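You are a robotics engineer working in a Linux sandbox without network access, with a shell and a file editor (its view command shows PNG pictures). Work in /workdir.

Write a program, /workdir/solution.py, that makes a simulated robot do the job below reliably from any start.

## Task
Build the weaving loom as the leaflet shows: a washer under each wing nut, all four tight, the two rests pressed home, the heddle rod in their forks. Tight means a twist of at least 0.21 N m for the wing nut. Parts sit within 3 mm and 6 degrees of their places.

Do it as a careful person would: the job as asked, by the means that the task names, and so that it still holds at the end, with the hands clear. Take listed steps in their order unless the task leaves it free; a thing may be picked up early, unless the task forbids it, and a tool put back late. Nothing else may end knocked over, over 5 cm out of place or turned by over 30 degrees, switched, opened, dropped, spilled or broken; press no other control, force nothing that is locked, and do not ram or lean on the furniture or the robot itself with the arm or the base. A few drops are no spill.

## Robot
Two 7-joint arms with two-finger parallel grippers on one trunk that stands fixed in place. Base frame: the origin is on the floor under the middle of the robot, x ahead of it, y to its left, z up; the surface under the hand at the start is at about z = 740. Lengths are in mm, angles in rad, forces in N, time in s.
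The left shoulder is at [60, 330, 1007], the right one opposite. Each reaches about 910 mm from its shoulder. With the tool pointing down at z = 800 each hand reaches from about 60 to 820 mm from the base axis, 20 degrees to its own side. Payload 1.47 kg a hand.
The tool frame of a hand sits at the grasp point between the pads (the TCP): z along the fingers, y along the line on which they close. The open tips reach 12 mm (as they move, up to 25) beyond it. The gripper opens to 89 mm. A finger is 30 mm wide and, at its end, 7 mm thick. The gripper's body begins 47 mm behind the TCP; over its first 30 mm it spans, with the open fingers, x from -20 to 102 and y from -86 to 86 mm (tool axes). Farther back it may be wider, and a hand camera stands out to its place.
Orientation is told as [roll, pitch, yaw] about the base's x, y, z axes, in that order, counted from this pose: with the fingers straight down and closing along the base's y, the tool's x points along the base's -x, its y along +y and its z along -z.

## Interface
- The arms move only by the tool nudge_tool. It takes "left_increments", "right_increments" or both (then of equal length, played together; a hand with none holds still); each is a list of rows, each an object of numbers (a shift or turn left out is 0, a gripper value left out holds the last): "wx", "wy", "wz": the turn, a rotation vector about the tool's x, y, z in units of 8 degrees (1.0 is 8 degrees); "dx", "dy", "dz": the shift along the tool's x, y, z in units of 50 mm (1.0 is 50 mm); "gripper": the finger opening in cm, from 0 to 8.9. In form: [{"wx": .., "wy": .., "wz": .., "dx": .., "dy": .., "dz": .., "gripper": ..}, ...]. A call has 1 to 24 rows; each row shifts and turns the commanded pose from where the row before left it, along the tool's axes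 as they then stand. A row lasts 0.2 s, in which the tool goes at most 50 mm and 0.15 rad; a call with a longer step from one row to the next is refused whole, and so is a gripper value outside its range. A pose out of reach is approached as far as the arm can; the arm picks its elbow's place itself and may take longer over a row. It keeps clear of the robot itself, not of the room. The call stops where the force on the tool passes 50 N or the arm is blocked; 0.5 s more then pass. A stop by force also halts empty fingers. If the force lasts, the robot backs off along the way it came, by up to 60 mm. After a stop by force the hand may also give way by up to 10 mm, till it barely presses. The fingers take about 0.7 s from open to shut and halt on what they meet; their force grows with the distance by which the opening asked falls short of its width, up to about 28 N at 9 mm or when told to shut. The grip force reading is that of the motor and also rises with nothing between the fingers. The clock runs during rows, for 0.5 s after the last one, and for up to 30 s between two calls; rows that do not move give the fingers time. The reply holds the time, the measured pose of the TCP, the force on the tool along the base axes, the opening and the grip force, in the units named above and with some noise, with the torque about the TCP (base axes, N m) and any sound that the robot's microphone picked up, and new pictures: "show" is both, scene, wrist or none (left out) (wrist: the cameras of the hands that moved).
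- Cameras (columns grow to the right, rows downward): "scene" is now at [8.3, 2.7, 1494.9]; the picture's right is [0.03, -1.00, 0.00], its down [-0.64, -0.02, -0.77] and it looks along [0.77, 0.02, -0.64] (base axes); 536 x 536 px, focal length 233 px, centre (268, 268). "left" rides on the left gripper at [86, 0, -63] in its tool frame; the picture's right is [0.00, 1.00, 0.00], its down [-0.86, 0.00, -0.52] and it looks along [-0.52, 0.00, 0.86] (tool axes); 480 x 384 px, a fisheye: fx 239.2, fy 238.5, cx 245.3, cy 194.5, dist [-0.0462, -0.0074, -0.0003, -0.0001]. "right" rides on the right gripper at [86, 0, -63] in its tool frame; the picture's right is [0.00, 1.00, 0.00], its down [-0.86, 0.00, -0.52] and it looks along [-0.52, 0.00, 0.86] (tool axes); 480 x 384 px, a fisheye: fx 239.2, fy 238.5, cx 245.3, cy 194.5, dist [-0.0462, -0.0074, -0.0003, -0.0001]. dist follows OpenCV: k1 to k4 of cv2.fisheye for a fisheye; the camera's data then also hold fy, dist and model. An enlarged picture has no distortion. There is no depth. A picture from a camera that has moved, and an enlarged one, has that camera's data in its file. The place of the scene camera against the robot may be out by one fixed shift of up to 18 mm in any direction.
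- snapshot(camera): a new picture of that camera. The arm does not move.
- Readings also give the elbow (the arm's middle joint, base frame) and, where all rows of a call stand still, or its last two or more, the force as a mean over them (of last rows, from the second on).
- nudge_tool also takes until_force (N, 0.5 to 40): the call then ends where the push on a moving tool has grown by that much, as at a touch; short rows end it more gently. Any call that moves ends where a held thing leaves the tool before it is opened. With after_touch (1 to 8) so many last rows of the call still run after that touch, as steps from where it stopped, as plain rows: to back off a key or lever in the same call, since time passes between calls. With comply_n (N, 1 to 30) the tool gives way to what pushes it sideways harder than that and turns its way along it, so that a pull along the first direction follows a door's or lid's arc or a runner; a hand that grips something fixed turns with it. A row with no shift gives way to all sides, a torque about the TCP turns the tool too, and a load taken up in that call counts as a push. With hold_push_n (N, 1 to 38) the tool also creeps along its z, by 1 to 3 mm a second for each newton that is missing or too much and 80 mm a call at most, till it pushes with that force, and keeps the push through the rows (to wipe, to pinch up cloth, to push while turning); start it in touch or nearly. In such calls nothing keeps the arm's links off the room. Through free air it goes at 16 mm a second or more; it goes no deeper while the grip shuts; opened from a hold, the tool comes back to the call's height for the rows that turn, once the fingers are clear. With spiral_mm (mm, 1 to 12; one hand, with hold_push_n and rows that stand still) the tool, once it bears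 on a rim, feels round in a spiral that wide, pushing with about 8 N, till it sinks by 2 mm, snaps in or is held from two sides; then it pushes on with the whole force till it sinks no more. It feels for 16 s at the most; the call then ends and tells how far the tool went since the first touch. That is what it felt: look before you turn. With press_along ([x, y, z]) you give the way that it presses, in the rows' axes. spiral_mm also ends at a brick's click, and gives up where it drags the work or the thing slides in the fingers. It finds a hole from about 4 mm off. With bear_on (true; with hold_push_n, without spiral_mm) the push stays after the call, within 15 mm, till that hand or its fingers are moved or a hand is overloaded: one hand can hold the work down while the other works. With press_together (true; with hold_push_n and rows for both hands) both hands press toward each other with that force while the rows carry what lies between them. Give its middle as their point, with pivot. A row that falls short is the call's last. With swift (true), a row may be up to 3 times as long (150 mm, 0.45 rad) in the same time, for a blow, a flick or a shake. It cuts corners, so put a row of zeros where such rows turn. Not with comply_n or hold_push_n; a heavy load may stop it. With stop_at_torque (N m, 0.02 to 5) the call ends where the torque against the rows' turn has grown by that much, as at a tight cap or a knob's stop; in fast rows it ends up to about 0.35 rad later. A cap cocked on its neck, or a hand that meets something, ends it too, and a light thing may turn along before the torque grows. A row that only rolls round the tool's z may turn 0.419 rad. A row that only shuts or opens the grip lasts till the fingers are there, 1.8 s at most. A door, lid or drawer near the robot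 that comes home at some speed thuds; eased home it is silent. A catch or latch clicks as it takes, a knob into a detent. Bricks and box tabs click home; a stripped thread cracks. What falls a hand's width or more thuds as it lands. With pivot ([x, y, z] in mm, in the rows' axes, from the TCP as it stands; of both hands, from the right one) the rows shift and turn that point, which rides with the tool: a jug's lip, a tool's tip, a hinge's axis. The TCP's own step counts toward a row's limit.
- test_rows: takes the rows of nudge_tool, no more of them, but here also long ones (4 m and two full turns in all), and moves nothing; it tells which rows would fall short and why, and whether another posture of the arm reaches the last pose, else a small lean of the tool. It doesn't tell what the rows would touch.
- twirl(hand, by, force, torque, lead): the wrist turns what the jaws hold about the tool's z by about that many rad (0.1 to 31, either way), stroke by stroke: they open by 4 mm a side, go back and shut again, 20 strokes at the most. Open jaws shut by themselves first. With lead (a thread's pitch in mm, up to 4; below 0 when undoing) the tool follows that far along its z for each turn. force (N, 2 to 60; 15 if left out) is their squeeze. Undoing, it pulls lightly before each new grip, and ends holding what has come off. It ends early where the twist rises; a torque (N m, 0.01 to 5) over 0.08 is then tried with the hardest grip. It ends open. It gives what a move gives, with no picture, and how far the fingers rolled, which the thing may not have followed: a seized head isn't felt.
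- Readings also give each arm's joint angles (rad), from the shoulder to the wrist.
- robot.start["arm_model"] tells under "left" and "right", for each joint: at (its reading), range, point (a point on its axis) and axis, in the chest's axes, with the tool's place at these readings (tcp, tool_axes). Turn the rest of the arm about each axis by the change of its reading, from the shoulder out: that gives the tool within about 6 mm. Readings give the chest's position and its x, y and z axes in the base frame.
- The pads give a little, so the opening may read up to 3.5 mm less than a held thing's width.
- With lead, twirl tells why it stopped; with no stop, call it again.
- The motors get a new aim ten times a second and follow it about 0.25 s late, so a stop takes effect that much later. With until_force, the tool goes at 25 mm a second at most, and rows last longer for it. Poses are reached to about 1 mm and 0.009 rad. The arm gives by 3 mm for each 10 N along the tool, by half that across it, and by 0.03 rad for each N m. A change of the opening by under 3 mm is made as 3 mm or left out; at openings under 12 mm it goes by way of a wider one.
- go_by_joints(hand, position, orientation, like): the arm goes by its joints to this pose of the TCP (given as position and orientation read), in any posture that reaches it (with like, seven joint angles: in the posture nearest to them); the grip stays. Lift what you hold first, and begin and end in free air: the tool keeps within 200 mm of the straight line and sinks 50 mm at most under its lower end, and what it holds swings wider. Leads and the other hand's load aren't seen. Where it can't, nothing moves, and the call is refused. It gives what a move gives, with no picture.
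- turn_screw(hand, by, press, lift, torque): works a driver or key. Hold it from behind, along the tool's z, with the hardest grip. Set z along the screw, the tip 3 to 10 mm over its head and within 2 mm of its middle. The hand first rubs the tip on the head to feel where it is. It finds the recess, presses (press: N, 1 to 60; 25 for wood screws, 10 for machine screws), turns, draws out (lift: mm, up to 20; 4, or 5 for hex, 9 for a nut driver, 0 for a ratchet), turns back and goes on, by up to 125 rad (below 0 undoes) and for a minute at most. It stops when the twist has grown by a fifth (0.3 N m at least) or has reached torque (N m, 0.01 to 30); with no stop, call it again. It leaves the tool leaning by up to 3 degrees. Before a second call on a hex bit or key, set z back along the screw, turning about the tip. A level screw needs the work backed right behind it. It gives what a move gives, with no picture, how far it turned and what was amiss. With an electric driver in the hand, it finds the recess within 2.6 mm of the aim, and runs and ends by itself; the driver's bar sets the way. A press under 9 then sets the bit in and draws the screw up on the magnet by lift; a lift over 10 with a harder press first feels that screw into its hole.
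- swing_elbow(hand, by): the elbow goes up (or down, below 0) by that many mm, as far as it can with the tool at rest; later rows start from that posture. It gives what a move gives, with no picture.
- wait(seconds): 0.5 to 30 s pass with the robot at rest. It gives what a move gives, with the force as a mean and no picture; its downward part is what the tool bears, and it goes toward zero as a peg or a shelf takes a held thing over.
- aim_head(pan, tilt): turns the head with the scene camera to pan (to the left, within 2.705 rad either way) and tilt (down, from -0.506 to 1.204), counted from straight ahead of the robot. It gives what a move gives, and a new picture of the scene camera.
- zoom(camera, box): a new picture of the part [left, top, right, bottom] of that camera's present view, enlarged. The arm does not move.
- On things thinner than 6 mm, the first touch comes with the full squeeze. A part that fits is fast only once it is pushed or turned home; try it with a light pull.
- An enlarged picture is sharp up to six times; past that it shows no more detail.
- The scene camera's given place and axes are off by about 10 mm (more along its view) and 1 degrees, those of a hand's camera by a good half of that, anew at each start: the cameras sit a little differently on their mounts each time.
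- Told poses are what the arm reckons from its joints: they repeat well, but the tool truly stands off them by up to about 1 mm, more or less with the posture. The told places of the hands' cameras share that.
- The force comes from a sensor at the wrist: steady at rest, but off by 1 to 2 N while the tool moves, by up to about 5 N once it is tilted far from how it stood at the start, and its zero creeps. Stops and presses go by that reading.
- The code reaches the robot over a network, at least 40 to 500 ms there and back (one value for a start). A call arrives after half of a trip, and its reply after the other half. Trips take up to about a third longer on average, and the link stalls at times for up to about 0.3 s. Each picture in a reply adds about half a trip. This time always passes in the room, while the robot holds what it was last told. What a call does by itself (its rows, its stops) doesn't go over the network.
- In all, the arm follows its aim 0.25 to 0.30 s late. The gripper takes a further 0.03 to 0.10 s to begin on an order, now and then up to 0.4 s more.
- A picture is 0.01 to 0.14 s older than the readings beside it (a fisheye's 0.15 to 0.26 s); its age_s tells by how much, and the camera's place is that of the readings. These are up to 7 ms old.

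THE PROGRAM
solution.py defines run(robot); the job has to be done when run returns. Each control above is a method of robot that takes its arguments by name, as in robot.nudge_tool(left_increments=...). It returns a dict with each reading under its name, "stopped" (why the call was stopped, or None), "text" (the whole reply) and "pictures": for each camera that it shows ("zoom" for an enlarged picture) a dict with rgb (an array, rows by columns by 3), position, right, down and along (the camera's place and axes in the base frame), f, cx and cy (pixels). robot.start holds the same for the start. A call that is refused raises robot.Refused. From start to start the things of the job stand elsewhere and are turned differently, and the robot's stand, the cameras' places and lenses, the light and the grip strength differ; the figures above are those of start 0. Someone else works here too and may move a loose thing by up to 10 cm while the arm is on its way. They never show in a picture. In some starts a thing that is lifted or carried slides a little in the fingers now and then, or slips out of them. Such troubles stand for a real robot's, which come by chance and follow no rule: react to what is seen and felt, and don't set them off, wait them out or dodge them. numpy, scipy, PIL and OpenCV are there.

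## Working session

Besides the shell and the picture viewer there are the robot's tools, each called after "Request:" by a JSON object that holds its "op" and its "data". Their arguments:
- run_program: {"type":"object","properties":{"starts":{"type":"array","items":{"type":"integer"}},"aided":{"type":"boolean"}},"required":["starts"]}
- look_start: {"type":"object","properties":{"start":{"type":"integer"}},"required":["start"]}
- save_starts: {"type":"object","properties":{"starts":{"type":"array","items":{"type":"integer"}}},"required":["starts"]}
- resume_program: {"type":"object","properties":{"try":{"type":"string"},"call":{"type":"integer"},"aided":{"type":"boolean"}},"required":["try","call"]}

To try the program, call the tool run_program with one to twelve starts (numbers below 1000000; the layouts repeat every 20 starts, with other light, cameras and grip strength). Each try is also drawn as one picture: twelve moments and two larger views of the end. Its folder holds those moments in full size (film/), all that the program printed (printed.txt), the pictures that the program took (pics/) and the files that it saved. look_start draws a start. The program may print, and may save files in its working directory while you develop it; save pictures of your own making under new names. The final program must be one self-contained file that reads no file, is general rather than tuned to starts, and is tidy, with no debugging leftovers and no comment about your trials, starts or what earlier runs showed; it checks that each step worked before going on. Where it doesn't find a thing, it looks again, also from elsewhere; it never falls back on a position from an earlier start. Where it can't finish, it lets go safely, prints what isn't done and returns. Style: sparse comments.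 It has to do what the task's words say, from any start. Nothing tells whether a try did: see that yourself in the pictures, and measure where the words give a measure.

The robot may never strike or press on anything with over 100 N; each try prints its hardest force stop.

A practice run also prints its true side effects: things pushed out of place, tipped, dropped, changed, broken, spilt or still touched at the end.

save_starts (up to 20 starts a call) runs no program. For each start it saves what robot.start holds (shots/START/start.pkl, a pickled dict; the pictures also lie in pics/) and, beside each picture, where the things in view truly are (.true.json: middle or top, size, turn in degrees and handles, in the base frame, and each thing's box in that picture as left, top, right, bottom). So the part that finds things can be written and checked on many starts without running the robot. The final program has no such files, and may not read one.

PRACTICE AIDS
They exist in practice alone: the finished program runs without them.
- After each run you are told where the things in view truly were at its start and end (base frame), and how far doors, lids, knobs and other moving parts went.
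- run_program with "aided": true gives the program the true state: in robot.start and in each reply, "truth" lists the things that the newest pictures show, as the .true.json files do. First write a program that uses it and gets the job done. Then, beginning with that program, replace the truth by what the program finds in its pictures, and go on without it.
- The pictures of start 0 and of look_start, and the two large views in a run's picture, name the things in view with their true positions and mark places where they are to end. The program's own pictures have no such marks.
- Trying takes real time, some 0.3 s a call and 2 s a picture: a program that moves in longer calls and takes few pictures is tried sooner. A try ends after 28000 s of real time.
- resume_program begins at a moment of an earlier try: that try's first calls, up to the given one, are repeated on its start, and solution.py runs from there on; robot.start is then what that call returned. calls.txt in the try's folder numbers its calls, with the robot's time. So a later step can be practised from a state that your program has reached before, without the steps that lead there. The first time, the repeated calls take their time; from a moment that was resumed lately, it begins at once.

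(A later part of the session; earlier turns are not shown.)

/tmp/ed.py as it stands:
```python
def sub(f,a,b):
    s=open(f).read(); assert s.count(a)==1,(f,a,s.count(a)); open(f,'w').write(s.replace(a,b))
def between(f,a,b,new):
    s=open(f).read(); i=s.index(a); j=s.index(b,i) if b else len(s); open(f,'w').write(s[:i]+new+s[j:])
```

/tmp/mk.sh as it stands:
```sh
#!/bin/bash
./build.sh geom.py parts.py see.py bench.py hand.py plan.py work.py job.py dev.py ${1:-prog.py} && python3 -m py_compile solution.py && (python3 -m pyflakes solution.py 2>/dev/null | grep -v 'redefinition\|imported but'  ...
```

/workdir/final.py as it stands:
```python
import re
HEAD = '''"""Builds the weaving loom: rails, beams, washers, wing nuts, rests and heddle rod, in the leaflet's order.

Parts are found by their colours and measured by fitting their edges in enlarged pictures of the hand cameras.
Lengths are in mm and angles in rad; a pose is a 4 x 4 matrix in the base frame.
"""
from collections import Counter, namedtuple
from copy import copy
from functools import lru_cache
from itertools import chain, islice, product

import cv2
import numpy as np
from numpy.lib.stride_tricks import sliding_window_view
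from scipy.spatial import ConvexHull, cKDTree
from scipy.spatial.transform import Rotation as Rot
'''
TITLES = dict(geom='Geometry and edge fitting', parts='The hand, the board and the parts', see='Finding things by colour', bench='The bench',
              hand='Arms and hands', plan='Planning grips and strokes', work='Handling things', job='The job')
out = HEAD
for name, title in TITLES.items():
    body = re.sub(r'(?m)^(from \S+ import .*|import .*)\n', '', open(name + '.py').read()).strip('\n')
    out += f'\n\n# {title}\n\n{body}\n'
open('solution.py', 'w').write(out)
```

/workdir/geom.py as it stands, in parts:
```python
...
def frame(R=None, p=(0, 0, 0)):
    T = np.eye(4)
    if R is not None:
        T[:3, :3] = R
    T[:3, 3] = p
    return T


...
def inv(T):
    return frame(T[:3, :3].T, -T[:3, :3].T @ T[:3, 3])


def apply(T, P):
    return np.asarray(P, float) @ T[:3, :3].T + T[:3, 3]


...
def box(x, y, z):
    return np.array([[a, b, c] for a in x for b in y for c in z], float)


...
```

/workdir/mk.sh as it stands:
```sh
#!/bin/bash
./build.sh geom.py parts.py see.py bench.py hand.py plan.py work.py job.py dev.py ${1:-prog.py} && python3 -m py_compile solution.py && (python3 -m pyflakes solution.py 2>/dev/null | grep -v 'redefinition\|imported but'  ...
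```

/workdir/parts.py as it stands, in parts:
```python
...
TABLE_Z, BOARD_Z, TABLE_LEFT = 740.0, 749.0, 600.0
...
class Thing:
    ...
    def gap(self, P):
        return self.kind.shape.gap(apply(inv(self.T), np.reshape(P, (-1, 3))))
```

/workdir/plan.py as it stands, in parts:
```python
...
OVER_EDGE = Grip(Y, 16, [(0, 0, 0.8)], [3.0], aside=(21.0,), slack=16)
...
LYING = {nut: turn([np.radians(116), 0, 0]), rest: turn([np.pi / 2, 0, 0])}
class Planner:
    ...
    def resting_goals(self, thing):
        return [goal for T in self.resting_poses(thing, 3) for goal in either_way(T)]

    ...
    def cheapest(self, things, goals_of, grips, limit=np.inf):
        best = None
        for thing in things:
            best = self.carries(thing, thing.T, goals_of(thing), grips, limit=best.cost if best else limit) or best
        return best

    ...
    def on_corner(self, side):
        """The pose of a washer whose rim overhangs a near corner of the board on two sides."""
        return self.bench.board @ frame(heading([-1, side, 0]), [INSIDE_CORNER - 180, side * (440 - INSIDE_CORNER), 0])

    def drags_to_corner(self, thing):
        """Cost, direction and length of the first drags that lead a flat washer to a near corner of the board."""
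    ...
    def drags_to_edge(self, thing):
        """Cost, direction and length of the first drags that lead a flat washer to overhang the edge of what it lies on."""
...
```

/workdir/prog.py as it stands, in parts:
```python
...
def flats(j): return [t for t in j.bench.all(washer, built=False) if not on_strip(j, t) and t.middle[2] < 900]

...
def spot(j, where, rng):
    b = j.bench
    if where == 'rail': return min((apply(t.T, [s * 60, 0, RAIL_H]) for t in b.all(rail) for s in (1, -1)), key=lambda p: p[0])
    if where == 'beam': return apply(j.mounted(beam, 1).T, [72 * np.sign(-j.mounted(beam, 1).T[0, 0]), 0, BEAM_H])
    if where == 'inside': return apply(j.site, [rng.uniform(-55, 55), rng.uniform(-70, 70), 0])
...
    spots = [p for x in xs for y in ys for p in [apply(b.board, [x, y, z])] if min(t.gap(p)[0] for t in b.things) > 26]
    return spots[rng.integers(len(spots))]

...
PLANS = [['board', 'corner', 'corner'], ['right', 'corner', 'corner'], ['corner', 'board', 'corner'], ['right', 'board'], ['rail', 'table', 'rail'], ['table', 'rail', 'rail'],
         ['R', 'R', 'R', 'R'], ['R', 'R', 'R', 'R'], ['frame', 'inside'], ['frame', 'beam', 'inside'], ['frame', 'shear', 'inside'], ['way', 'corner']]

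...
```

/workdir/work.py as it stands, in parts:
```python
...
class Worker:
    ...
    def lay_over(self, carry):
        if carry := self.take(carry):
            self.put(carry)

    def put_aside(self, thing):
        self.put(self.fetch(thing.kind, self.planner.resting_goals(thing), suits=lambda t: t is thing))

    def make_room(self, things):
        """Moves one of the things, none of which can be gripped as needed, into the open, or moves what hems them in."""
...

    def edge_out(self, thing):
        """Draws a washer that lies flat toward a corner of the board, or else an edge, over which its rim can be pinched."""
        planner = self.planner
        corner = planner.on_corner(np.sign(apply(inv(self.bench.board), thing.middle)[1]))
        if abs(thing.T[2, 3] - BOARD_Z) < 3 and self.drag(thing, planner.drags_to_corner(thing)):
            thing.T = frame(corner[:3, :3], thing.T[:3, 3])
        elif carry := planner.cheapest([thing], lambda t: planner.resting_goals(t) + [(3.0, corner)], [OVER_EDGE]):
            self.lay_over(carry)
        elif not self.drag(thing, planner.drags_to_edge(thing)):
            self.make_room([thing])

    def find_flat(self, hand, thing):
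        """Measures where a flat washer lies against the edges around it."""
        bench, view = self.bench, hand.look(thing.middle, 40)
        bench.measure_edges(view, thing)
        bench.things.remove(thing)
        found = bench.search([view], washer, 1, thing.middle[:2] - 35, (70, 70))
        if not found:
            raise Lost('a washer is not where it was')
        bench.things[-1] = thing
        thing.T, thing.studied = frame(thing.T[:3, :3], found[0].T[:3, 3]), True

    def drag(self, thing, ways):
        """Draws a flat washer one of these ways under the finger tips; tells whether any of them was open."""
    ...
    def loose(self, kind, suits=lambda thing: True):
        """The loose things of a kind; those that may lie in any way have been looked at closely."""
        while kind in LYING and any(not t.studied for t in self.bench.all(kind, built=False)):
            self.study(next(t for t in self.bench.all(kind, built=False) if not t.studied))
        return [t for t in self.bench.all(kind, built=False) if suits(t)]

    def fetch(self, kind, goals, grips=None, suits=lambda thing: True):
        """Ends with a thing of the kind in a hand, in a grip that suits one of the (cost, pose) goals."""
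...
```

View /workdir/tmp/v.png

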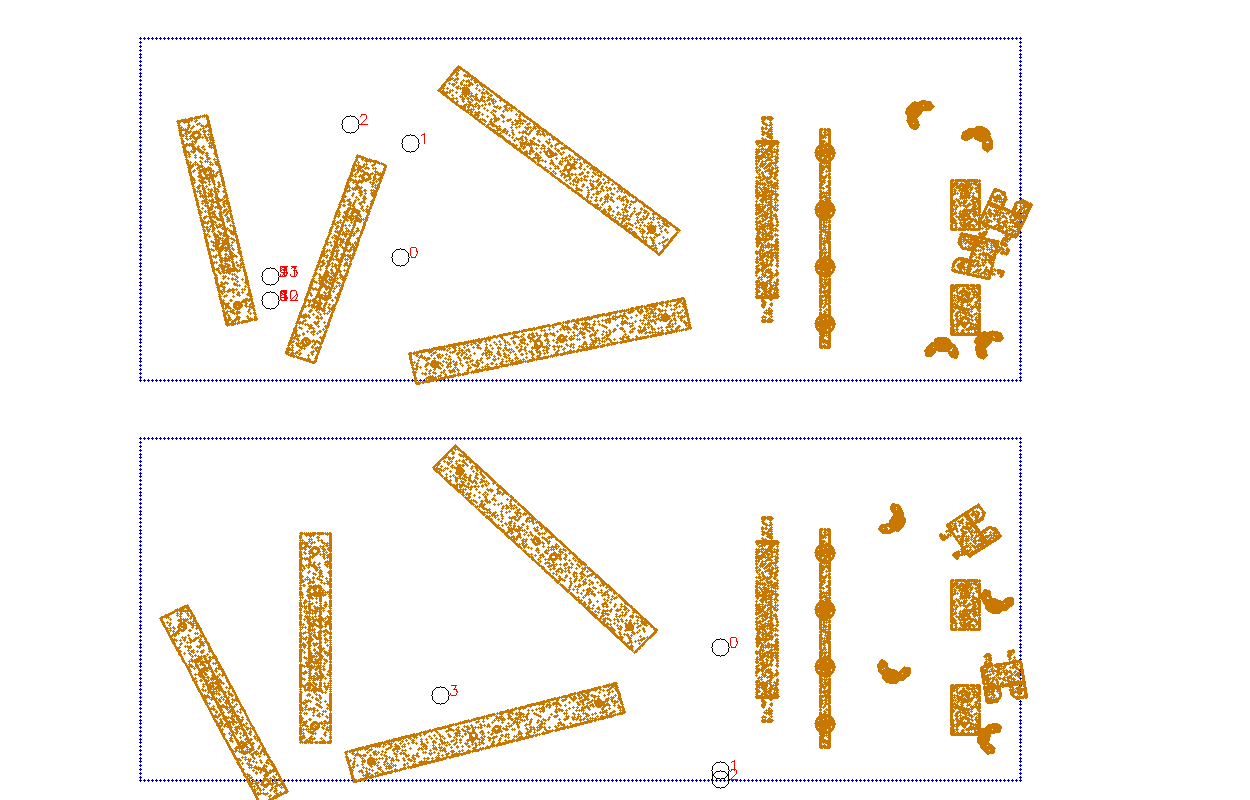

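```bash
cd /workdir; python3 - <<'EOF'
from ed import *
between('work.py', "    def edge_out(self", "    def find_flat(self", '''    def edge_out(self, thing):
        """Draws a washer that lies flat toward a corner of the board, or else an edge, over which its rim can be pinched."""
        planner, board, on_board = self.planner, self.bench.board, abs(thing.T[2, 3] - BOARD_Z) < 3
        corner = planner.on_corner(np.sign(apply(inv(board), thing.middle)[1]))
        lane = apply(board, box([-168], range(-440, -230, 5), [5]))
        if on_board and self.drag(thing, planner.drags_to_corner(thing)):
            thing.T = frame(corner[:3, :3], thing.T[:3, 3])
        elif on_board and (blocking := [t for kind in LYING for t in self.loose(kind, lambda t: t.gap(lane).min() < 24)]):
            self.put_aside(blocking[0])
        elif carry := planner.cheapest([thing], lambda t: planner.resting_goals(t) + [(3.0, corner)], [OVER_EDGE]):
            self.lay_over(carry)
        elif not self.drag(thing, planner.drags_to_edge(thing)):
            self.make_room([thing])

''')
sub('prog.py', "    if where == 'inside': return", "    if where == 'between': return apply(b.board, [rng.uniform(-110, 10), apply(inv(b.board), j.site[:3, 3])[1] - 175 if j.site[1, 3] - b.board[1, 3] > 15 else -285, 0])\n    if where == 'inside': return")
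sub('prog.py', "['way', 'corner']]", "['way', 'corner'], ['frame', 'between']]")
EOF
./mk.sh; W=12 timeout 280 python3 dry.py "[0,2,4,6,8,10,12,14,16,18]" > tmp/o1 2>&1 & W=12 timeout 280 python3 dry.py "[1,3,5,7,9,11,13,15,17,19]" > tmp/o2 2>&1; wait; cat tmp/o1 tmp/o2 | tr '\n' ' ' | sed 's/frame ok/\n/g'; echo; grep -c 'w16+' tmp/dry/{?,1?}.log | tr '\n' ' '
```

```text
tmp/dry/0.log:0 tmp/dry/1.log:0 tmp/dry/2.log:0 tmp/dry/3.log:0 tmp/dry/4.log:0 tmp/dry/5.log:0 tmp/dry/6.log:0 tmp/dry/7.log:0 tmp/dry/8.log:0 tmp/dry/9.log:0 tmp/dry/x.log:0 tmp/dry/10.log:0 tmp/dry/11.log:0 tmp/dry/12.log:0 tmp/dry/13.log:0 tmp/dry/14.log:0 tmp/dry/15.log:0 tmp/dry/16.log:0 tmp/dry/17.log:0 tmp/dry/18.log:0 tmp/dry/19.log:0 
```

```bash
cd /workdir; ls -la tmp/dry/*.log | head -30; for i in 0 1 2; do echo "== $i"; grep -E 'RESULT|PRINT|put_aside|flat' tmp/dry/$i.log | tail -8; done
```

```text
-rw-r--r-- 1 agent agent 7536 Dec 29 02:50 tmp/dry/0.log
-rw-r--r-- 1 agent agent 7752 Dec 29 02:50 tmp/dry/1.log
-rw-r--r-- 1 agent agent 7548 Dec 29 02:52 tmp/dry/10.log
-rw-r--r-- 1 agent agent 6131 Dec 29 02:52 tmp/dry/11.log
-rw-r--r-- 1 agent agent 6660 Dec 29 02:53 tmp/dry/12.log
-rw-r--r-- 1 agent agent 7738 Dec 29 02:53 tmp/dry/13.log
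-rw-r--r-- 1 agent agent 8706 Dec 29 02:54 tmp/dry/14.log
-rw-r--r-- 1 agent agent 7782 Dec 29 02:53 tmp/dry/15.log
-rw-r--r-- 1 agent agent 6671 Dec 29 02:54 tmp/dry/16.log
-rw-r--r-- 1 agent agent 6762 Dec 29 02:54 tmp/dry/17.log
-rw-r--r-- 1 agent agent 5533 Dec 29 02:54 tmp/dry/18.log
-rw-r--r-- 1 agent agent 6902 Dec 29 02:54 tmp/dry/19.log
-rw-r--r-- 1 agent agent 7763 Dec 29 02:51 tmp/dry/2.log
-rw-r--r-- 1 agent agent 7070 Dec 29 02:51 tmp/dry/3.log
-rw-r--r-- 1 agent agent 7723 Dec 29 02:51 tmp/dry/4.log
-rw-r--r-- 1 agent agent 7571 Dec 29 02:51 tmp/dry/5.log
-rw-r--r-- 1 agent agent 6090 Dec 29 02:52 tmp/dry/6.log
-rw-r--r-- 1 agent agent 6653 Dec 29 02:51 tmp/dry/7.log
-rw-r--r-- 1 agent agent 6665 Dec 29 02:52 tmp/dry/8.log
-rw-r--r-- 1 agent agent 6981 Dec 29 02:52 tmp/dry/9.log
-rw-r--r-- 1 agent agent    0 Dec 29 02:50 tmp/dry/dev.log
-rw-r--r-- 1 agent agent   24 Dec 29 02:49 tmp/dry/x.log
== 0
 134.8 #0 RESULT frame ok
 163.8 #0 flat [655.4  32.  749.8]
 209.8 #0  flat [539.  -50.  749.8]
 240.0 #0  flat [ 519.  -130.   749.8]
 277.4 #0  flat [ 519.  -310.   749.8]
 299.8 #0  flat [ 512.2 -316.8  749.8]
 361.6 #0 RESULT between ok
== 1
 170.8 #0 flat [590.4  25.  749.8]
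 204.5 #0  flat [709.   40.  749.8]
 253.3 #0  flat [749.  240.  749.8]
 299.4 #0  flat [689.  420.  749.8]
 343.2 #0  flat [529.  540.  749.8]
 369.6 #0  flat [469.  600.  749.8]
 389.0 #0  flat [462.2 606.8 749.8]
 415.1 #0 RESULT between ok
== 2
 162.1 #0 flat [560.4  26.5 749.8]
 198.7 #0  flat [709.   40.  749.8]
 247.6 #0  flat [749.  240.  749.8]
 293.7 #0  flat [689.  420.  749.8]
 337.5 #0  flat [529.  540.  749.8]
 363.9 #0  flat [469.  600.  749.8]
 383.3 #0  flat [462.2 606.8 749.8]
 409.3 #0 RESULT between ok
```

```bash
cd /workdir; cat prog.py | head -120; grep -n "def edge_out" -A75 work.py
```

```text
def on_strip(j, t): return abs(t.T[2, 3] - BOARD_Z - 8) < 3 and abs(apply(inv(j.bench.board), t.middle)[1] - STRIP_Y) < 8
def flats(j): return [t for t in j.bench.all(washer, built=False) if not on_strip(j, t) and t.middle[2] < 900]

def drop(j, p):
    carry = j.fetch(washer, any_way(p + 8 * UP), suits=lambda t: on_strip(j, t)); hand, thing = carry.hand, carry.thing
    tool = carry.goal @ inv(hand.grasp)
    j.go(hand, hand.above(tool, 35)); j.lower(hand, tool, 3.0); j.let_go(hand, 26, 42)
    thing.T, thing.studied = frame(p=p), False; say('FLAT', p.round())
    return thing

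def recover(j, step):
    for _ in range(4):
        try: return step() or 'ok'
        except Trouble as e: print(e); j.free_hands(); j.survey()
    return 'failed'

ROLLED = Grip(X, 18.06, [(0, 0, 0.8)], [2.25], rolls=(0.25, -0.25), floor=-0.7, slack=6, cost=-2, aside=(0.0,))
def rolled_out(j, t):
    global INSIDE_EDGE
    INSIDE_EDGE = 3.5
    carry = j.planner.cheapest([t], lambda t: [(c, T @ QUARTER) for c, T in j.planner.resting_goals(t)], [ROLLED])
    if not carry: return j.drag(t, j.planner.drags_to_edge(t))
    carry = j.approach(carry)
    if not carry: return
    hand = carry.hand; j.line_up(hand, carry.tool, 35, openings={0: carry.opening}); j.lower(hand, carry.tool, 3.0, 2.5); hand.grip(9)
    say('ROLLED', hand.opening)
    if hand.opening > 14:
        j.carry = carry; hand.load, hand.grasp = t, inv(hand.pose) @ t.T; j.rise(hand, 45); j.regard(hand); j.put(carry)
    else:
        hand.grip(40); j.rise(hand, 45); t.studied = False

def to_strip(j, rolled=False):
    for _ in range(12):
        if not flats(j): return
        t = flats(j)[0]
        if not t.studied: j.find_flat(j.stand_over(t.middle, 140), t)
        if rolled: rolled_out(j, t); continue
        carry = j.planner.cheapest([t], lambda t: j.planner.resting_goals(t) + [(4 + c, lifted(T, 0)) for c, T in any_way(apply(j.bench.board, [-120, 100, 8]))], GRIPS[washer])
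        if carry and abs(carry.goal[1, 3] - j.bench.board[1, 3] - 100) < 30:
            carry = j.take(carry)
            if carry:
                say('TAKEN'); h = carry.hand; j.go(h, h.above(carry.goal @ inv(h.grasp), 35)); j.lower(h, carry.goal @ inv(h.grasp), 3); j.let_go(h, 26, 42); j.bench.things.remove(t)
            continue
        j.lay_over(carry) if carry else j.edge_out(t)
    return 'ran out'

def spot(j, where, rng):
    b = j.bench
    if where == 'rail': return min((apply(t.T, [s * 60, 0, RAIL_H]) for t in b.all(rail) for s in (1, -1)), key=lambda p: p[0])
    if where == 'beam': return apply(j.mounted(beam, 1).T, [72 * np.sign(-j.mounted(beam, 1).T[0, 0]), 0, BEAM_H])
    if where == 'between': return apply(b.board, [rng.uniform(-110, 10), apply(inv(b.board), j.site[:3, 3])[1] - 175 if j.site[1, 3] - b.board[1, 3] > 15 else -285, 0])
    if where == 'inside': return apply(j.site, [rng.uniform(-55, 55), rng.uniform(-70, 70), 0])
    xs, ys, z = dict(edge=((-160,), range(-200, 301, 50), 0), board=((-130, -90, -50), range(-140, 301, 40), 0), corner=((-150, -130), (400, 380, 350), 0),
                     right=((-120, -80, -40), (-140, -200, -290, -320), 0), table=((-230, -270), (420, 480, 520), -9))[where]
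    spots = [p for x in xs for y in ys for p in [apply(b.board, [x, y, z])] if min(t.gap(p)[0] for t in b.things) > 26]
    return spots[rng.integers(len(spots))]

def build_until(j, n):
    def step():
        while j.site is None or len(j.built()) < n or next(j.undone())[0] in ('check the frame', 'square the frame'):
            words, f, *a = next(j.undone()); f(*a)
    recover(j, step)

def to_stud(j):
    def step():
        build_until(j, 4)
        fetch = j.fetch
        j.fetch = lambda kind, goals, **k: fetch(kind, goals, suits=lambda t: not flats(j) or t in flats(j))
        try: j.put_washer(next(c for c in range(4) if not j.mounted(washer, c)))
        finally: del j.fetch
    return recover(j, step)

PLANS = [['board', 'corner', 'corner'], ['right', 'corner', 'corner'], ['corner', 'board', 'corner'], ['right', 'board'], ['rail', 'table', 'rail'], ['table', 'rail', 'rail'],
         ['R', 'R', 'R', 'R'], ['R', 'R', 'R', 'R'], ['frame', 'inside'], ['frame', 'beam', 'inside'], ['frame', 'shear', 'inside'], ['way', 'corner'], ['frame', 'between']]

def main(robot):
    if not (START >= 940 or START == 266 or os.environ.get('W')):
        _run0(robot); return sys.stdout.write('left: ' + ', '.join(w for w, *_ in D.job.undone())[:200])
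    k = 11 if START == 266 else (START - 950) % 12 if START > 0 else int(os.environ['W'])
    D.limit = 640 if START > 0 else 2000; real = 'Fake' not in str(getattr(robot, 'robot', robot))
    j = Loom(robot); j.begin(); rng = np.random.default_rng(max(START, 0) + getattr(D, 'n', 0))
    for where in PLANS[k]:
        if real and now() > 430: break
        if where == 'frame': build_until(j, 4); out = 'ok'
        elif where == 'way':
            place = j.site @ frame(p=[HOLE_X, 0, RAIL_H + 3]) @ QUARTER
            carry = j.fetch(rest, either_way(place)); hand = carry.hand; tool = nearer_way(place, carry.goal) @ inv(hand.grasp)
            j.go(hand, hand.above(tool, 55)); say('THERE', hand.joints.round(2)); j.put_back(hand); out = 'ok'
        elif where == 'shear':
            near = j.mounted(rail, 1); T = near.T
            j.slide(near, frame(p=T[:3, 3] + [-38, 2, 0]) @ frame(rz(-0.33)) @ frame(p=-T[:3, 3]))
            if real: near.T = T; j.survey()
            else: j.lay_out(*(j.layout()[:2] - [19, 0]), -0.33, -62)
            build_until(j, 4); out = str((j.layout() * [1, 1, 57.3, 1]).round(1))
        else:
            recover(j, lambda: drop(j, spot(j, 'edge' if where == 'R' else where, rng)))
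            if where in ('inside', 'beam', 'rail') and real: j.survey()
            out = to_stud(j) if j.built() else recover(j, lambda: to_strip(j, where == 'R'))
        say('RESULT', where, out); sys.stdout.write(f'{where} {out} at {now():.0f}; ')

_call1 = Hand.call
def _call(h, control, **k):
    try: return _call1(h, control, **k)
    except Refusal as e: say('REFUSAL', control, str(e)[:200], h.joints.round(2), np.round(k.get('like', 0), 2)); raise
Hand.call = _call
304:    def edge_out(self, thing):
305-        """Draws a washer that lies flat toward a corner of the board, or else an edge, over which its rim can be pinched."""
306-        planner, board, on_board = self.planner, self.bench.board, abs(thing.T[2, 3] - BOARD_Z) < 3
307-        corner = planner.on_corner(np.sign(apply(inv(board), thing.middle)[1]))
308-        lane = apply(board, box([-168], range(-440, -230, 5), [5]))
309-        if on_board and self.drag(thing, planner.drags_to_corner(thing)):
310-            thing.T = frame(corner[:3, :3], thing.T[:3, 3])
311-        elif on_board and (blocking := [t for kind in LYING for t in self.loose(kind, lambda t: t.gap(lane).min() < 24)]):
312-            self.put_aside(blocking[0])
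313-        elif carry := planner.cheapest([thing], lambda t: planner.resting_goals(t) + [(3.0, corner)], [OVER_EDGE]):
314-            self.lay_over(carry)
315-        elif not self.drag(thing, planner.drags_to_edge(thing)):
316-            self.make_room([thing])
317-
318-    def find_flat(self, hand, thing):
319-        """Measures where a flat washer lies against the edges around it."""
320-        bench, view = self.bench, hand.look(thing.middle, 40)
321-        bench.measure_edges(view, thing)
322-        bench.things.remove(thing)
323-        found = bench.search([view], washer, 1, thing.middle[:2] - 35, (70, 70))
324-        if not found:
325-            raise Lost('a washer is not where it was')
326-        bench.things[-1] = thing
327-        thing.T, thing.studied = frame(thing.T[:3, :3], found[0].T[:3, 3]), True
328-
329-    def drag(self, thing, ways):
330-        """Draws a flat washer one of these ways under the finger tips; tells whether any of them was open."""
331-        stroke = self.planner.drag(thing, ways)
332-        if stroke is None:
333-            return False
334-        hand, tool, d, length = stroke
335-        thing.T = frame(heading(d), thing.T[:3, 3])
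336-        if length > 0.5:
337-            self.go(hand, hand.above(tool, 45), opening=0)
338-            self.line_up(hand, tool, 8, 0.5)
339-            hand.rest()
340-            hand.in_air = hand.felt
341-            if self.lower(hand, tool, 2.5, 2.5) < 2.5:
342-                hand.rub(DRAG_N, length * d)
343-                thing.T = shifted(thing.T, (hand.pose - tool)[:3, 3] * [1, 1, 0])
344-            else:
345-                self.planner.failed.append((hand, tool))
346-            self.rise(hand, 50)
347-            hand.grip(AROUND_NUT)
348-            self.find_flat(hand, thing)
349-        return True
350-
351-    def push(self, thing, hand, touch, d, length):
352-        start = shifted(touch, -5 * d)
353-        self.go(hand, hand.above(start, 45), opening=0)
354-        self.line_up(hand, start, 40, 0.6)
355-        self.planner.failed.append((hand, start))
356-        if self.lower(hand, start, force=2.5) < 2:
357-            hand.shift((length - (hand.pose - touch)[:3, 3] @ d) * d, step=4, until_force=10)
358-            thing.T = shifted(thing.T, max((hand.pose - touch)[:3, 3] @ d, 0) * d)
359-            hand.shift(-4 * d)
360-        self.rise(hand, 45)
361-        for other in self.bench.near(thing.middle, 50):
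362-            other.studied = False
363-
364-    def loose(self, kind, suits=lambda thing: True):
365-        """The loose things of a kind; those that may lie in any way have been looked at closely."""
366-        while kind in LYING and any(not t.studied for t in self.bench.all(kind, built=False)):
367-            self.study(next(t for t in self.bench.all(kind, built=False) if not t.studied))
368-        return [t for t in self.bench.all(kind, built=False) if suits(t)]
369-
370-    def fetch(self, kind, goals, grips=None, suits=lambda thing: True):
371-        """Ends with a thing of the kind in a hand, in a grip that suits one of the (cost, pose) goals."""
372-        for _ in range(16 if kind is washer else 10):
373-            things = self.loose(kind, suits)
374-            if not things:
375-                raise Lost(f'a {kind.name} is missing')
376-            carry, final = self.planner.first_carry(things, goals, grips or GRIPS[kind])
377-            if carry is None:
378-                flat = [t for t in things if kind is washer and abs(t.T[2, 3] - BOARD_Z - STRIP_H) > 3]
379-                if flat and not flat[0].studied:
```

```bash
cd /workdir; for i in $(seq 0 19); do echo "== $i $(grep -E 'RESULT' tmp/dry/$i.log | tr '\n' ' ') $(grep -c -E 'Traceback|Error' tmp/dry/$i.log) $(grep -E 'PRINT' tmp/dry/$i.log | head -3| cut -c1-120 | tr '\n' ' ')"; done; pgrep -af python
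```

```text
== 0  134.8 #0 RESULT frame ok  361.6 #0 RESULT between ok  0 
== 1  142.0 #0 RESULT frame ok  415.1 #0 RESULT between ok  0 
== 2  132.1 #0 RESULT frame ok  409.3 #0 RESULT between ok  0 
== 3  135.4 #0 RESULT frame ok  332.9 #0 RESULT between ok  0 
== 4  133.6 #0 RESULT frame ok  404.8 #0 RESULT between ok  0 
== 5  132.2 #0 RESULT frame ok  360.5 #0 RESULT between ok  0 
== 6  134.0 #0 RESULT frame ok  207.1 #0 RESULT between failed  0  200.7 #0 PRINT a wing nut is missing [44.0, 89.0]  202.3 #0 PRINT a wing nut is missing [49.0, 89.0]  203.9 #0 PRINT a wing nut is missing [54.0, 89.0] 
== 7  142.3 #0 RESULT frame ok  343.4 #0 RESULT between ok  0 
== 8  132.9 #0 RESULT frame ok  323.2 #0 RESULT between ok  0 
== 9  131.7 #0 RESULT frame ok  342.8 #0 RESULT between ok  0 
== 10  127.5 #0 RESULT frame ok  356.2 #0 RESULT between ok  0 
== 11  129.8 #0 RESULT frame ok  285.1 #0 RESULT between ok  0 
== 12  140.4 #0 RESULT frame ok  326.6 #0 RESULT between ok  0 
== 13  131.9 #0 RESULT frame ok  403.7 #0 RESULT between ok  0 
== 14  146.2 #0 RESULT frame ok  455.0 #0 RESULT between ok  0 
== 15  142.0 #0 RESULT frame ok  427.0 #0 RESULT between ok  0 
== 16  135.3 #0 RESULT frame ok  330.3 #0 RESULT between ok  0 
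== 17  140.7 #0 RESULT frame ok  339.5 #0 RESULT between ok  0 
== 18  133.4 #0 RESULT frame ok  0  201.0 #0 PRINT a wing nut is missing [89.0, 89.0]  201.0 #0 PRINT a wing nut is missing [89.0, 89.0] 
== 19  132.4 #0 RESULT frame ok  0 
```

```bash
cd /workdir; tail -22 tmp/dry/6.log | cut -c1-200; grep -n "def put_aside" -A32 work.py job.py; sed -n 379,400p work.py
```

```text
 191.5 #0  study <rest [ 566.5 -248.9  757. ] yaw -47.0 tilt 90.0>
 197.1 #0     v-2 met 0.00 <rest [ 566.5 -248.9  757. ] yaw -47.0 tilt 90.0>
 197.1 #0  study <rest [ 585.3 -304.3  757. ] yaw -168.0 tilt 90.0>
 200.7 #0     v-2 met 0.00 <rest [ 585.3 -304.3  757. ] yaw -168.0 tilt 90.0>
 200.7 #0  put_aside <wing nut [ 485.1 -269.6  757.9] yaw -14.0 tilt 116.0>
 200.7 #0 PRINT a wing nut is missing [44.0, 89.0]
 202.3 #0 STEP put_washer 0 r90
 202.3 #0 first_carry .. .. .. -> (None True) 5.2s
 202.3 #0 edge_out <washer [593.6 -76.5 749. ] yaw 0.0 tilt 0.0>
 202.3 #0  put_aside <wing nut [ 485.1 -269.6  757.9] yaw -14.0 tilt 116.0>
 202.3 #0 PRINT a wing nut is missing [49.0, 89.0]
 203.9 #0 STEP put_washer 0 r96
 203.9 #0 first_carry .. .. .. -> (None True) 5.5s
 203.9 #0 edge_out <washer [593.6 -76.5 749. ] yaw 0.0 tilt 0.0>
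 203.9 #0  put_aside <wing nut [ 485.1 -269.6  757.9] yaw -14.0 tilt 116.0>
 203.9 #0 PRINT a wing nut is missing [54.0, 89.0]
 205.5 #0 STEP put_washer 0 r101
 205.5 #0 first_carry .. .. .. -> (None True) 6.4s
 205.5 #0 edge_out <washer [593.6 -76.5 749. ] yaw 0.0 tilt 0.0>
 205.5 #0  put_aside <wing nut [ 485.1 -269.6  757.9] yaw -14.0 tilt 116.0>
 205.5 #0 PRINT a wing nut is missing [59.0, 89.0]
 207.1 #0 RESULT between failed
work.py:285:    def put_aside(self, thing):
work.py-286-        self.put(self.fetch(thing.kind, self.planner.resting_goals(thing), suits=lambda t: t is thing))
work.py-287-
work.py-288-    def make_room(self, things):
work.py-289-        """Moves one of the things, none of which can be gripped as needed, into the open, or moves what hems them in."""
work.py-290-        planner = self.planner
work.py-291-        carry = things[0].kind is nut and planner.cheapest(things, lambda thing: planner.level_goals(), [NUT_ENDS], 8)
work.py-292-        for distance in (45, 90):
work.py-293-            stroke = None if carry or distance < 90 or things[0].kind is washer else planner.push(things)
work.py-294-            for kind in LYING:
work.py-295-                if not carry and not (stroke and stroke[0] < -2.5):
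work.py-296-                    near = self.loose(kind, lambda t: t not in things and min(t.gap(thing.middle)[0] for thing in things) < distance)
work.py-297-                    carry = planner.cheapest(near, planner.resting_goals, GRIPS[kind])
work.py-298-        if carry:
work.py-299-            return self.lay_over(carry)
work.py-300-        if stroke is None:
work.py-301-            raise Trouble(f'there is no way to take a {things[0].kind.name}')
work.py-302-        self.push(*stroke[1:])
work.py-303-
work.py-304-    def edge_out(self, thing):
work.py-305-        """Draws a washer that lies flat toward a corner of the board, or else an edge, over which its rim can be pinched."""
work.py-306-        planner, board, on_board = self.planner, self.bench.board, abs(thing.T[2, 3] - BOARD_Z) < 3
work.py-307-        corner = planner.on_corner(np.sign(apply(inv(board), thing.middle)[1]))
work.py-308-        lane = apply(board, box([-168], range(-440, -230, 5), [5]))
work.py-309-        if on_board and self.drag(thing, planner.drags_to_corner(thing)):
work.py-310-            thing.T = frame(corner[:3, :3], thing.T[:3, 3])
work.py-311-        elif on_board and (blocking := [t for kind in LYING for t in self.loose(kind, lambda t: t.gap(lane).min() < 24)]):
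work.py-312-            self.put_aside(blocking[0])
work.py-313-        elif carry := planner.cheapest([thing], lambda t: planner.resting_goals(t) + [(3.0, corner)], [OVER_EDGE]):
work.py-314-            self.lay_over(carry)
work.py-315-        elif not self.drag(thing, planner.drags_to_edge(thing)):
work.py-316-            self.make_room([thing])
work.py-317-
                if flat and not flat[0].studied:
                    self.find_flat(self.stand_over(flat[0].middle, 140), flat[0])
                self.edge_out(flat[0]) if flat else self.make_room(things)
                continue
            carry = self.take(carry)
            if carry and final:
                return carry
            if carry:
                self.put(carry)
        raise Trouble(f'a {kind.name} could not be taken')
```

```bash
cd /workdir; python3 - <<'E'
s=open('prog.py').read()
a="j.fetch = lambda kind, goals, **k: fetch(kind, goals, suits=lambda t: not flats(j) or t in flats(j))"
assert a in s
s=s.replace(a,"j.fetch = lambda kind, goals, **k: fetch(kind, goals, suits=lambda t: not flats(j) or t in flats(j)) if kind is washer else fetch(kind, goals, **k)")
open('prog.py','w').write(s)
E
./mk.sh; W=12 timeout 250 python3 dry.py "[6,18,19]" | tail -5; for i in 6 18 19; do echo "== $i"; grep -E 'RESULT|PRINT|put_aside|flat' tmp/dry/$i.log | tail -12 | cut -c1-160; done
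```

```text
frame ok at 134; between ok at 390; 
6: t 390 cpu 36 jumps 26 clasp:7 put_aside:1frame ok at 133; between ok at 418; 
18: t 418 cpu 27 jumps 28 clasp:8 put_aside:1frame ok at 132; between ok at 370; 
19: t 370 cpu 57 jumps 31 clasp:7== 6
 134.0 #0 RESULT frame ok
 169.1 #0 flat [593.6 -76.5 749.8]
 200.7 #0  put_aside <wing nut [ 485.1 -269.6  757.9] yaw -14.0 tilt 116.0>
 261.4 #0  flat [509.  -80.  749.8]
 294.6 #0  flat [ 469.  -180.   749.8]
 333.0 #0  flat [ 469.  -360.   749.8]
 355.1 #0  flat [ 462.2 -366.8  749.8]
 390.0 #0 RESULT between ok
== 18
 133.4 #0 RESULT frame ok
 162.5 #0 flat [626.9  53.5 749.8]
 201.0 #0  put_aside <wing nut [ 540.5 -220.1  756.1] yaw 156.0 tilt 98.0>
 269.5 #0  flat [539.  -70.  749.8]
 295.9 #0  flat [ 519.  -130.   749.8]
 333.5 #0  flat [ 519.  -310.   749.8]
 355.9 #0  flat [ 512.2 -316.8  749.8]
 417.7 #0 RESULT between ok
== 19
 132.4 #0 RESULT frame ok
 168.7 #0 flat [ 629.4 -215.   749.8]
 238.9 #0 flat [ 629.4 -215.   749.8]
 270.9 #0  flat [ 539.  -200.   749.8]
 309.9 #0  flat [ 519.  -360.   749.8]
 332.2 #0  flat [ 512.2 -366.8  749.8]
 369.8 #0 RESULT between ok
```

```bash
cd /workdir; python3 final.py; python3 -m py_compile solution.py && wc -l solution.py; head -40 solution.py; tail -75 solution.py; grep -n -E "open\(|pickle|START|say\(|truth|D\.[a-z]" solution.py; mkdir -p bak_r3; cp geom.py parts.py see.py bench.py hand.py plan.py work.py job.py solution.py bak_r3/; md5sum solution.py
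```

```text
2635 solution.py
"""Builds the weaving loom: rails, beams, washers, wing nuts, rests and heddle rod, in the leaflet's order.

Parts are found by their colours and measured by fitting their edges in enlarged pictures of the hand cameras.
Lengths are in mm and angles in rad; a pose is a 4 x 4 matrix in the base frame.
"""
from collections import Counter, namedtuple
from copy import copy
from functools import lru_cache
from itertools import chain, islice, product

import cv2
import numpy as np
from numpy.lib.stride_tricks import sliding_window_view
from scipy.spatial import ConvexHull, cKDTree
from scipy.spatial.transform import Rotation as Rot


# Geometry and edge fitting

X, Y, UP = np.eye(3)


class Trouble(Exception):
    pass


class Lost(Trouble):
    pass


class Refusal(Trouble):
    pass


MISHAPS = Trouble, ValueError, IndexError, cv2.error


def unit(v):
    v = np.asarray(v, float)
    return v / (np.linalg.norm(v, axis=-1, keepdims=True) + 1e-12)
        count, tight = self.stage
        if len(self.bench.all(rail, built=True)) == 2:
            if self.checked is None or (self.checked != self.stage and (count in (2, 8, 9, 12, len(PLACES)) and tight in (0, 4) or tight == 1)):
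                yield 'check the frame', self.check
            elif self.checked == self.stage and (self.askew() or self.astray()):
                yield 'square the frame', self.square
        for end in range(2):
            if not self.mounted(beam, end):
                yield f'lay beam {end + 1}', self.lay_beam, end
        for corner in (0, 2, 1, 3):
            if not self.mounted(washer, corner):
                yield f'put on washer {corner + 1}', self.put_washer, corner
        for corner in range(4):
            if not self.mounted(nut, corner):
                yield f'screw on wing nut {corner + 1}', self.start_nut, corner
            elif not self.mounted(nut, corner).fast:
                yield f'tighten wing nut {corner + 1}', self.screw_on, corner
        for side in range(2):
            if not self.mounted(rest, side):
                yield f'set in rest {side + 1}', self.put_rest, side
            elif not self.mounted(rest, side).fast:
                yield f'press home rest {side + 1}', self.press_rest, side
        if not self.mounted(rod, 0):
            yield 'lay the heddle rod in the forks', self.put_rod

    def free_hands(self):
        for hand in self.hands:
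            if hand.load and not hand.load.built:
                self.put_back(hand)
            elif hand.opening < 85:
                hand.load = None
                hand.grip(max(hand.opening + 5, AROUND_NUT * (hand.opening < 12)))
            if hand.pose[2, 3] < SWING_Z:
                self.rise(hand, 50)

    def build(self):
        """Does step after step; after a mishap it puts down what it holds and looks at everything anew."""
        tries, mishaps, upset = Counter(), Counter(), False
        while True:
            words, step, *arguments = next(self.undone(), (None, None))
            count = self.site is not None and len(self.built())
            tries[words, upset, count] += 1
            if step is None or tries[words, upset, count] > 12 or self.state['time_s'] > PATIENCE_S:
                return
            self.strictness = max(1 - 0.1 * mishaps[count], 0.6)
            try:
                if upset:
                    self.free_hands()
                    if self.site is not None:
                        self.survey()
                else:
                    step(*arguments)
                upset = False
            except MISHAPS as trouble:
                print(f'{words}: {trouble}')
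                mishaps[count] += 1
                upset = True

    def withdraw(self):
        for _ in range(3):
            try:
                self.free_hands()
                for hand in self.busy:
                    self.park(hand)
                return
            except MISHAPS as trouble:
                print(trouble)


def run(robot):
    loom = Loom(robot)
    loom.build()
    loom.withdraw()
    left = [words for words, *_ in loom.undone()]
    print('Not done: ' + ', '.join(left) if left else 'The loom is built.')
64a4f864531ab2de57a09b2f004ef7f3  solution.py
```

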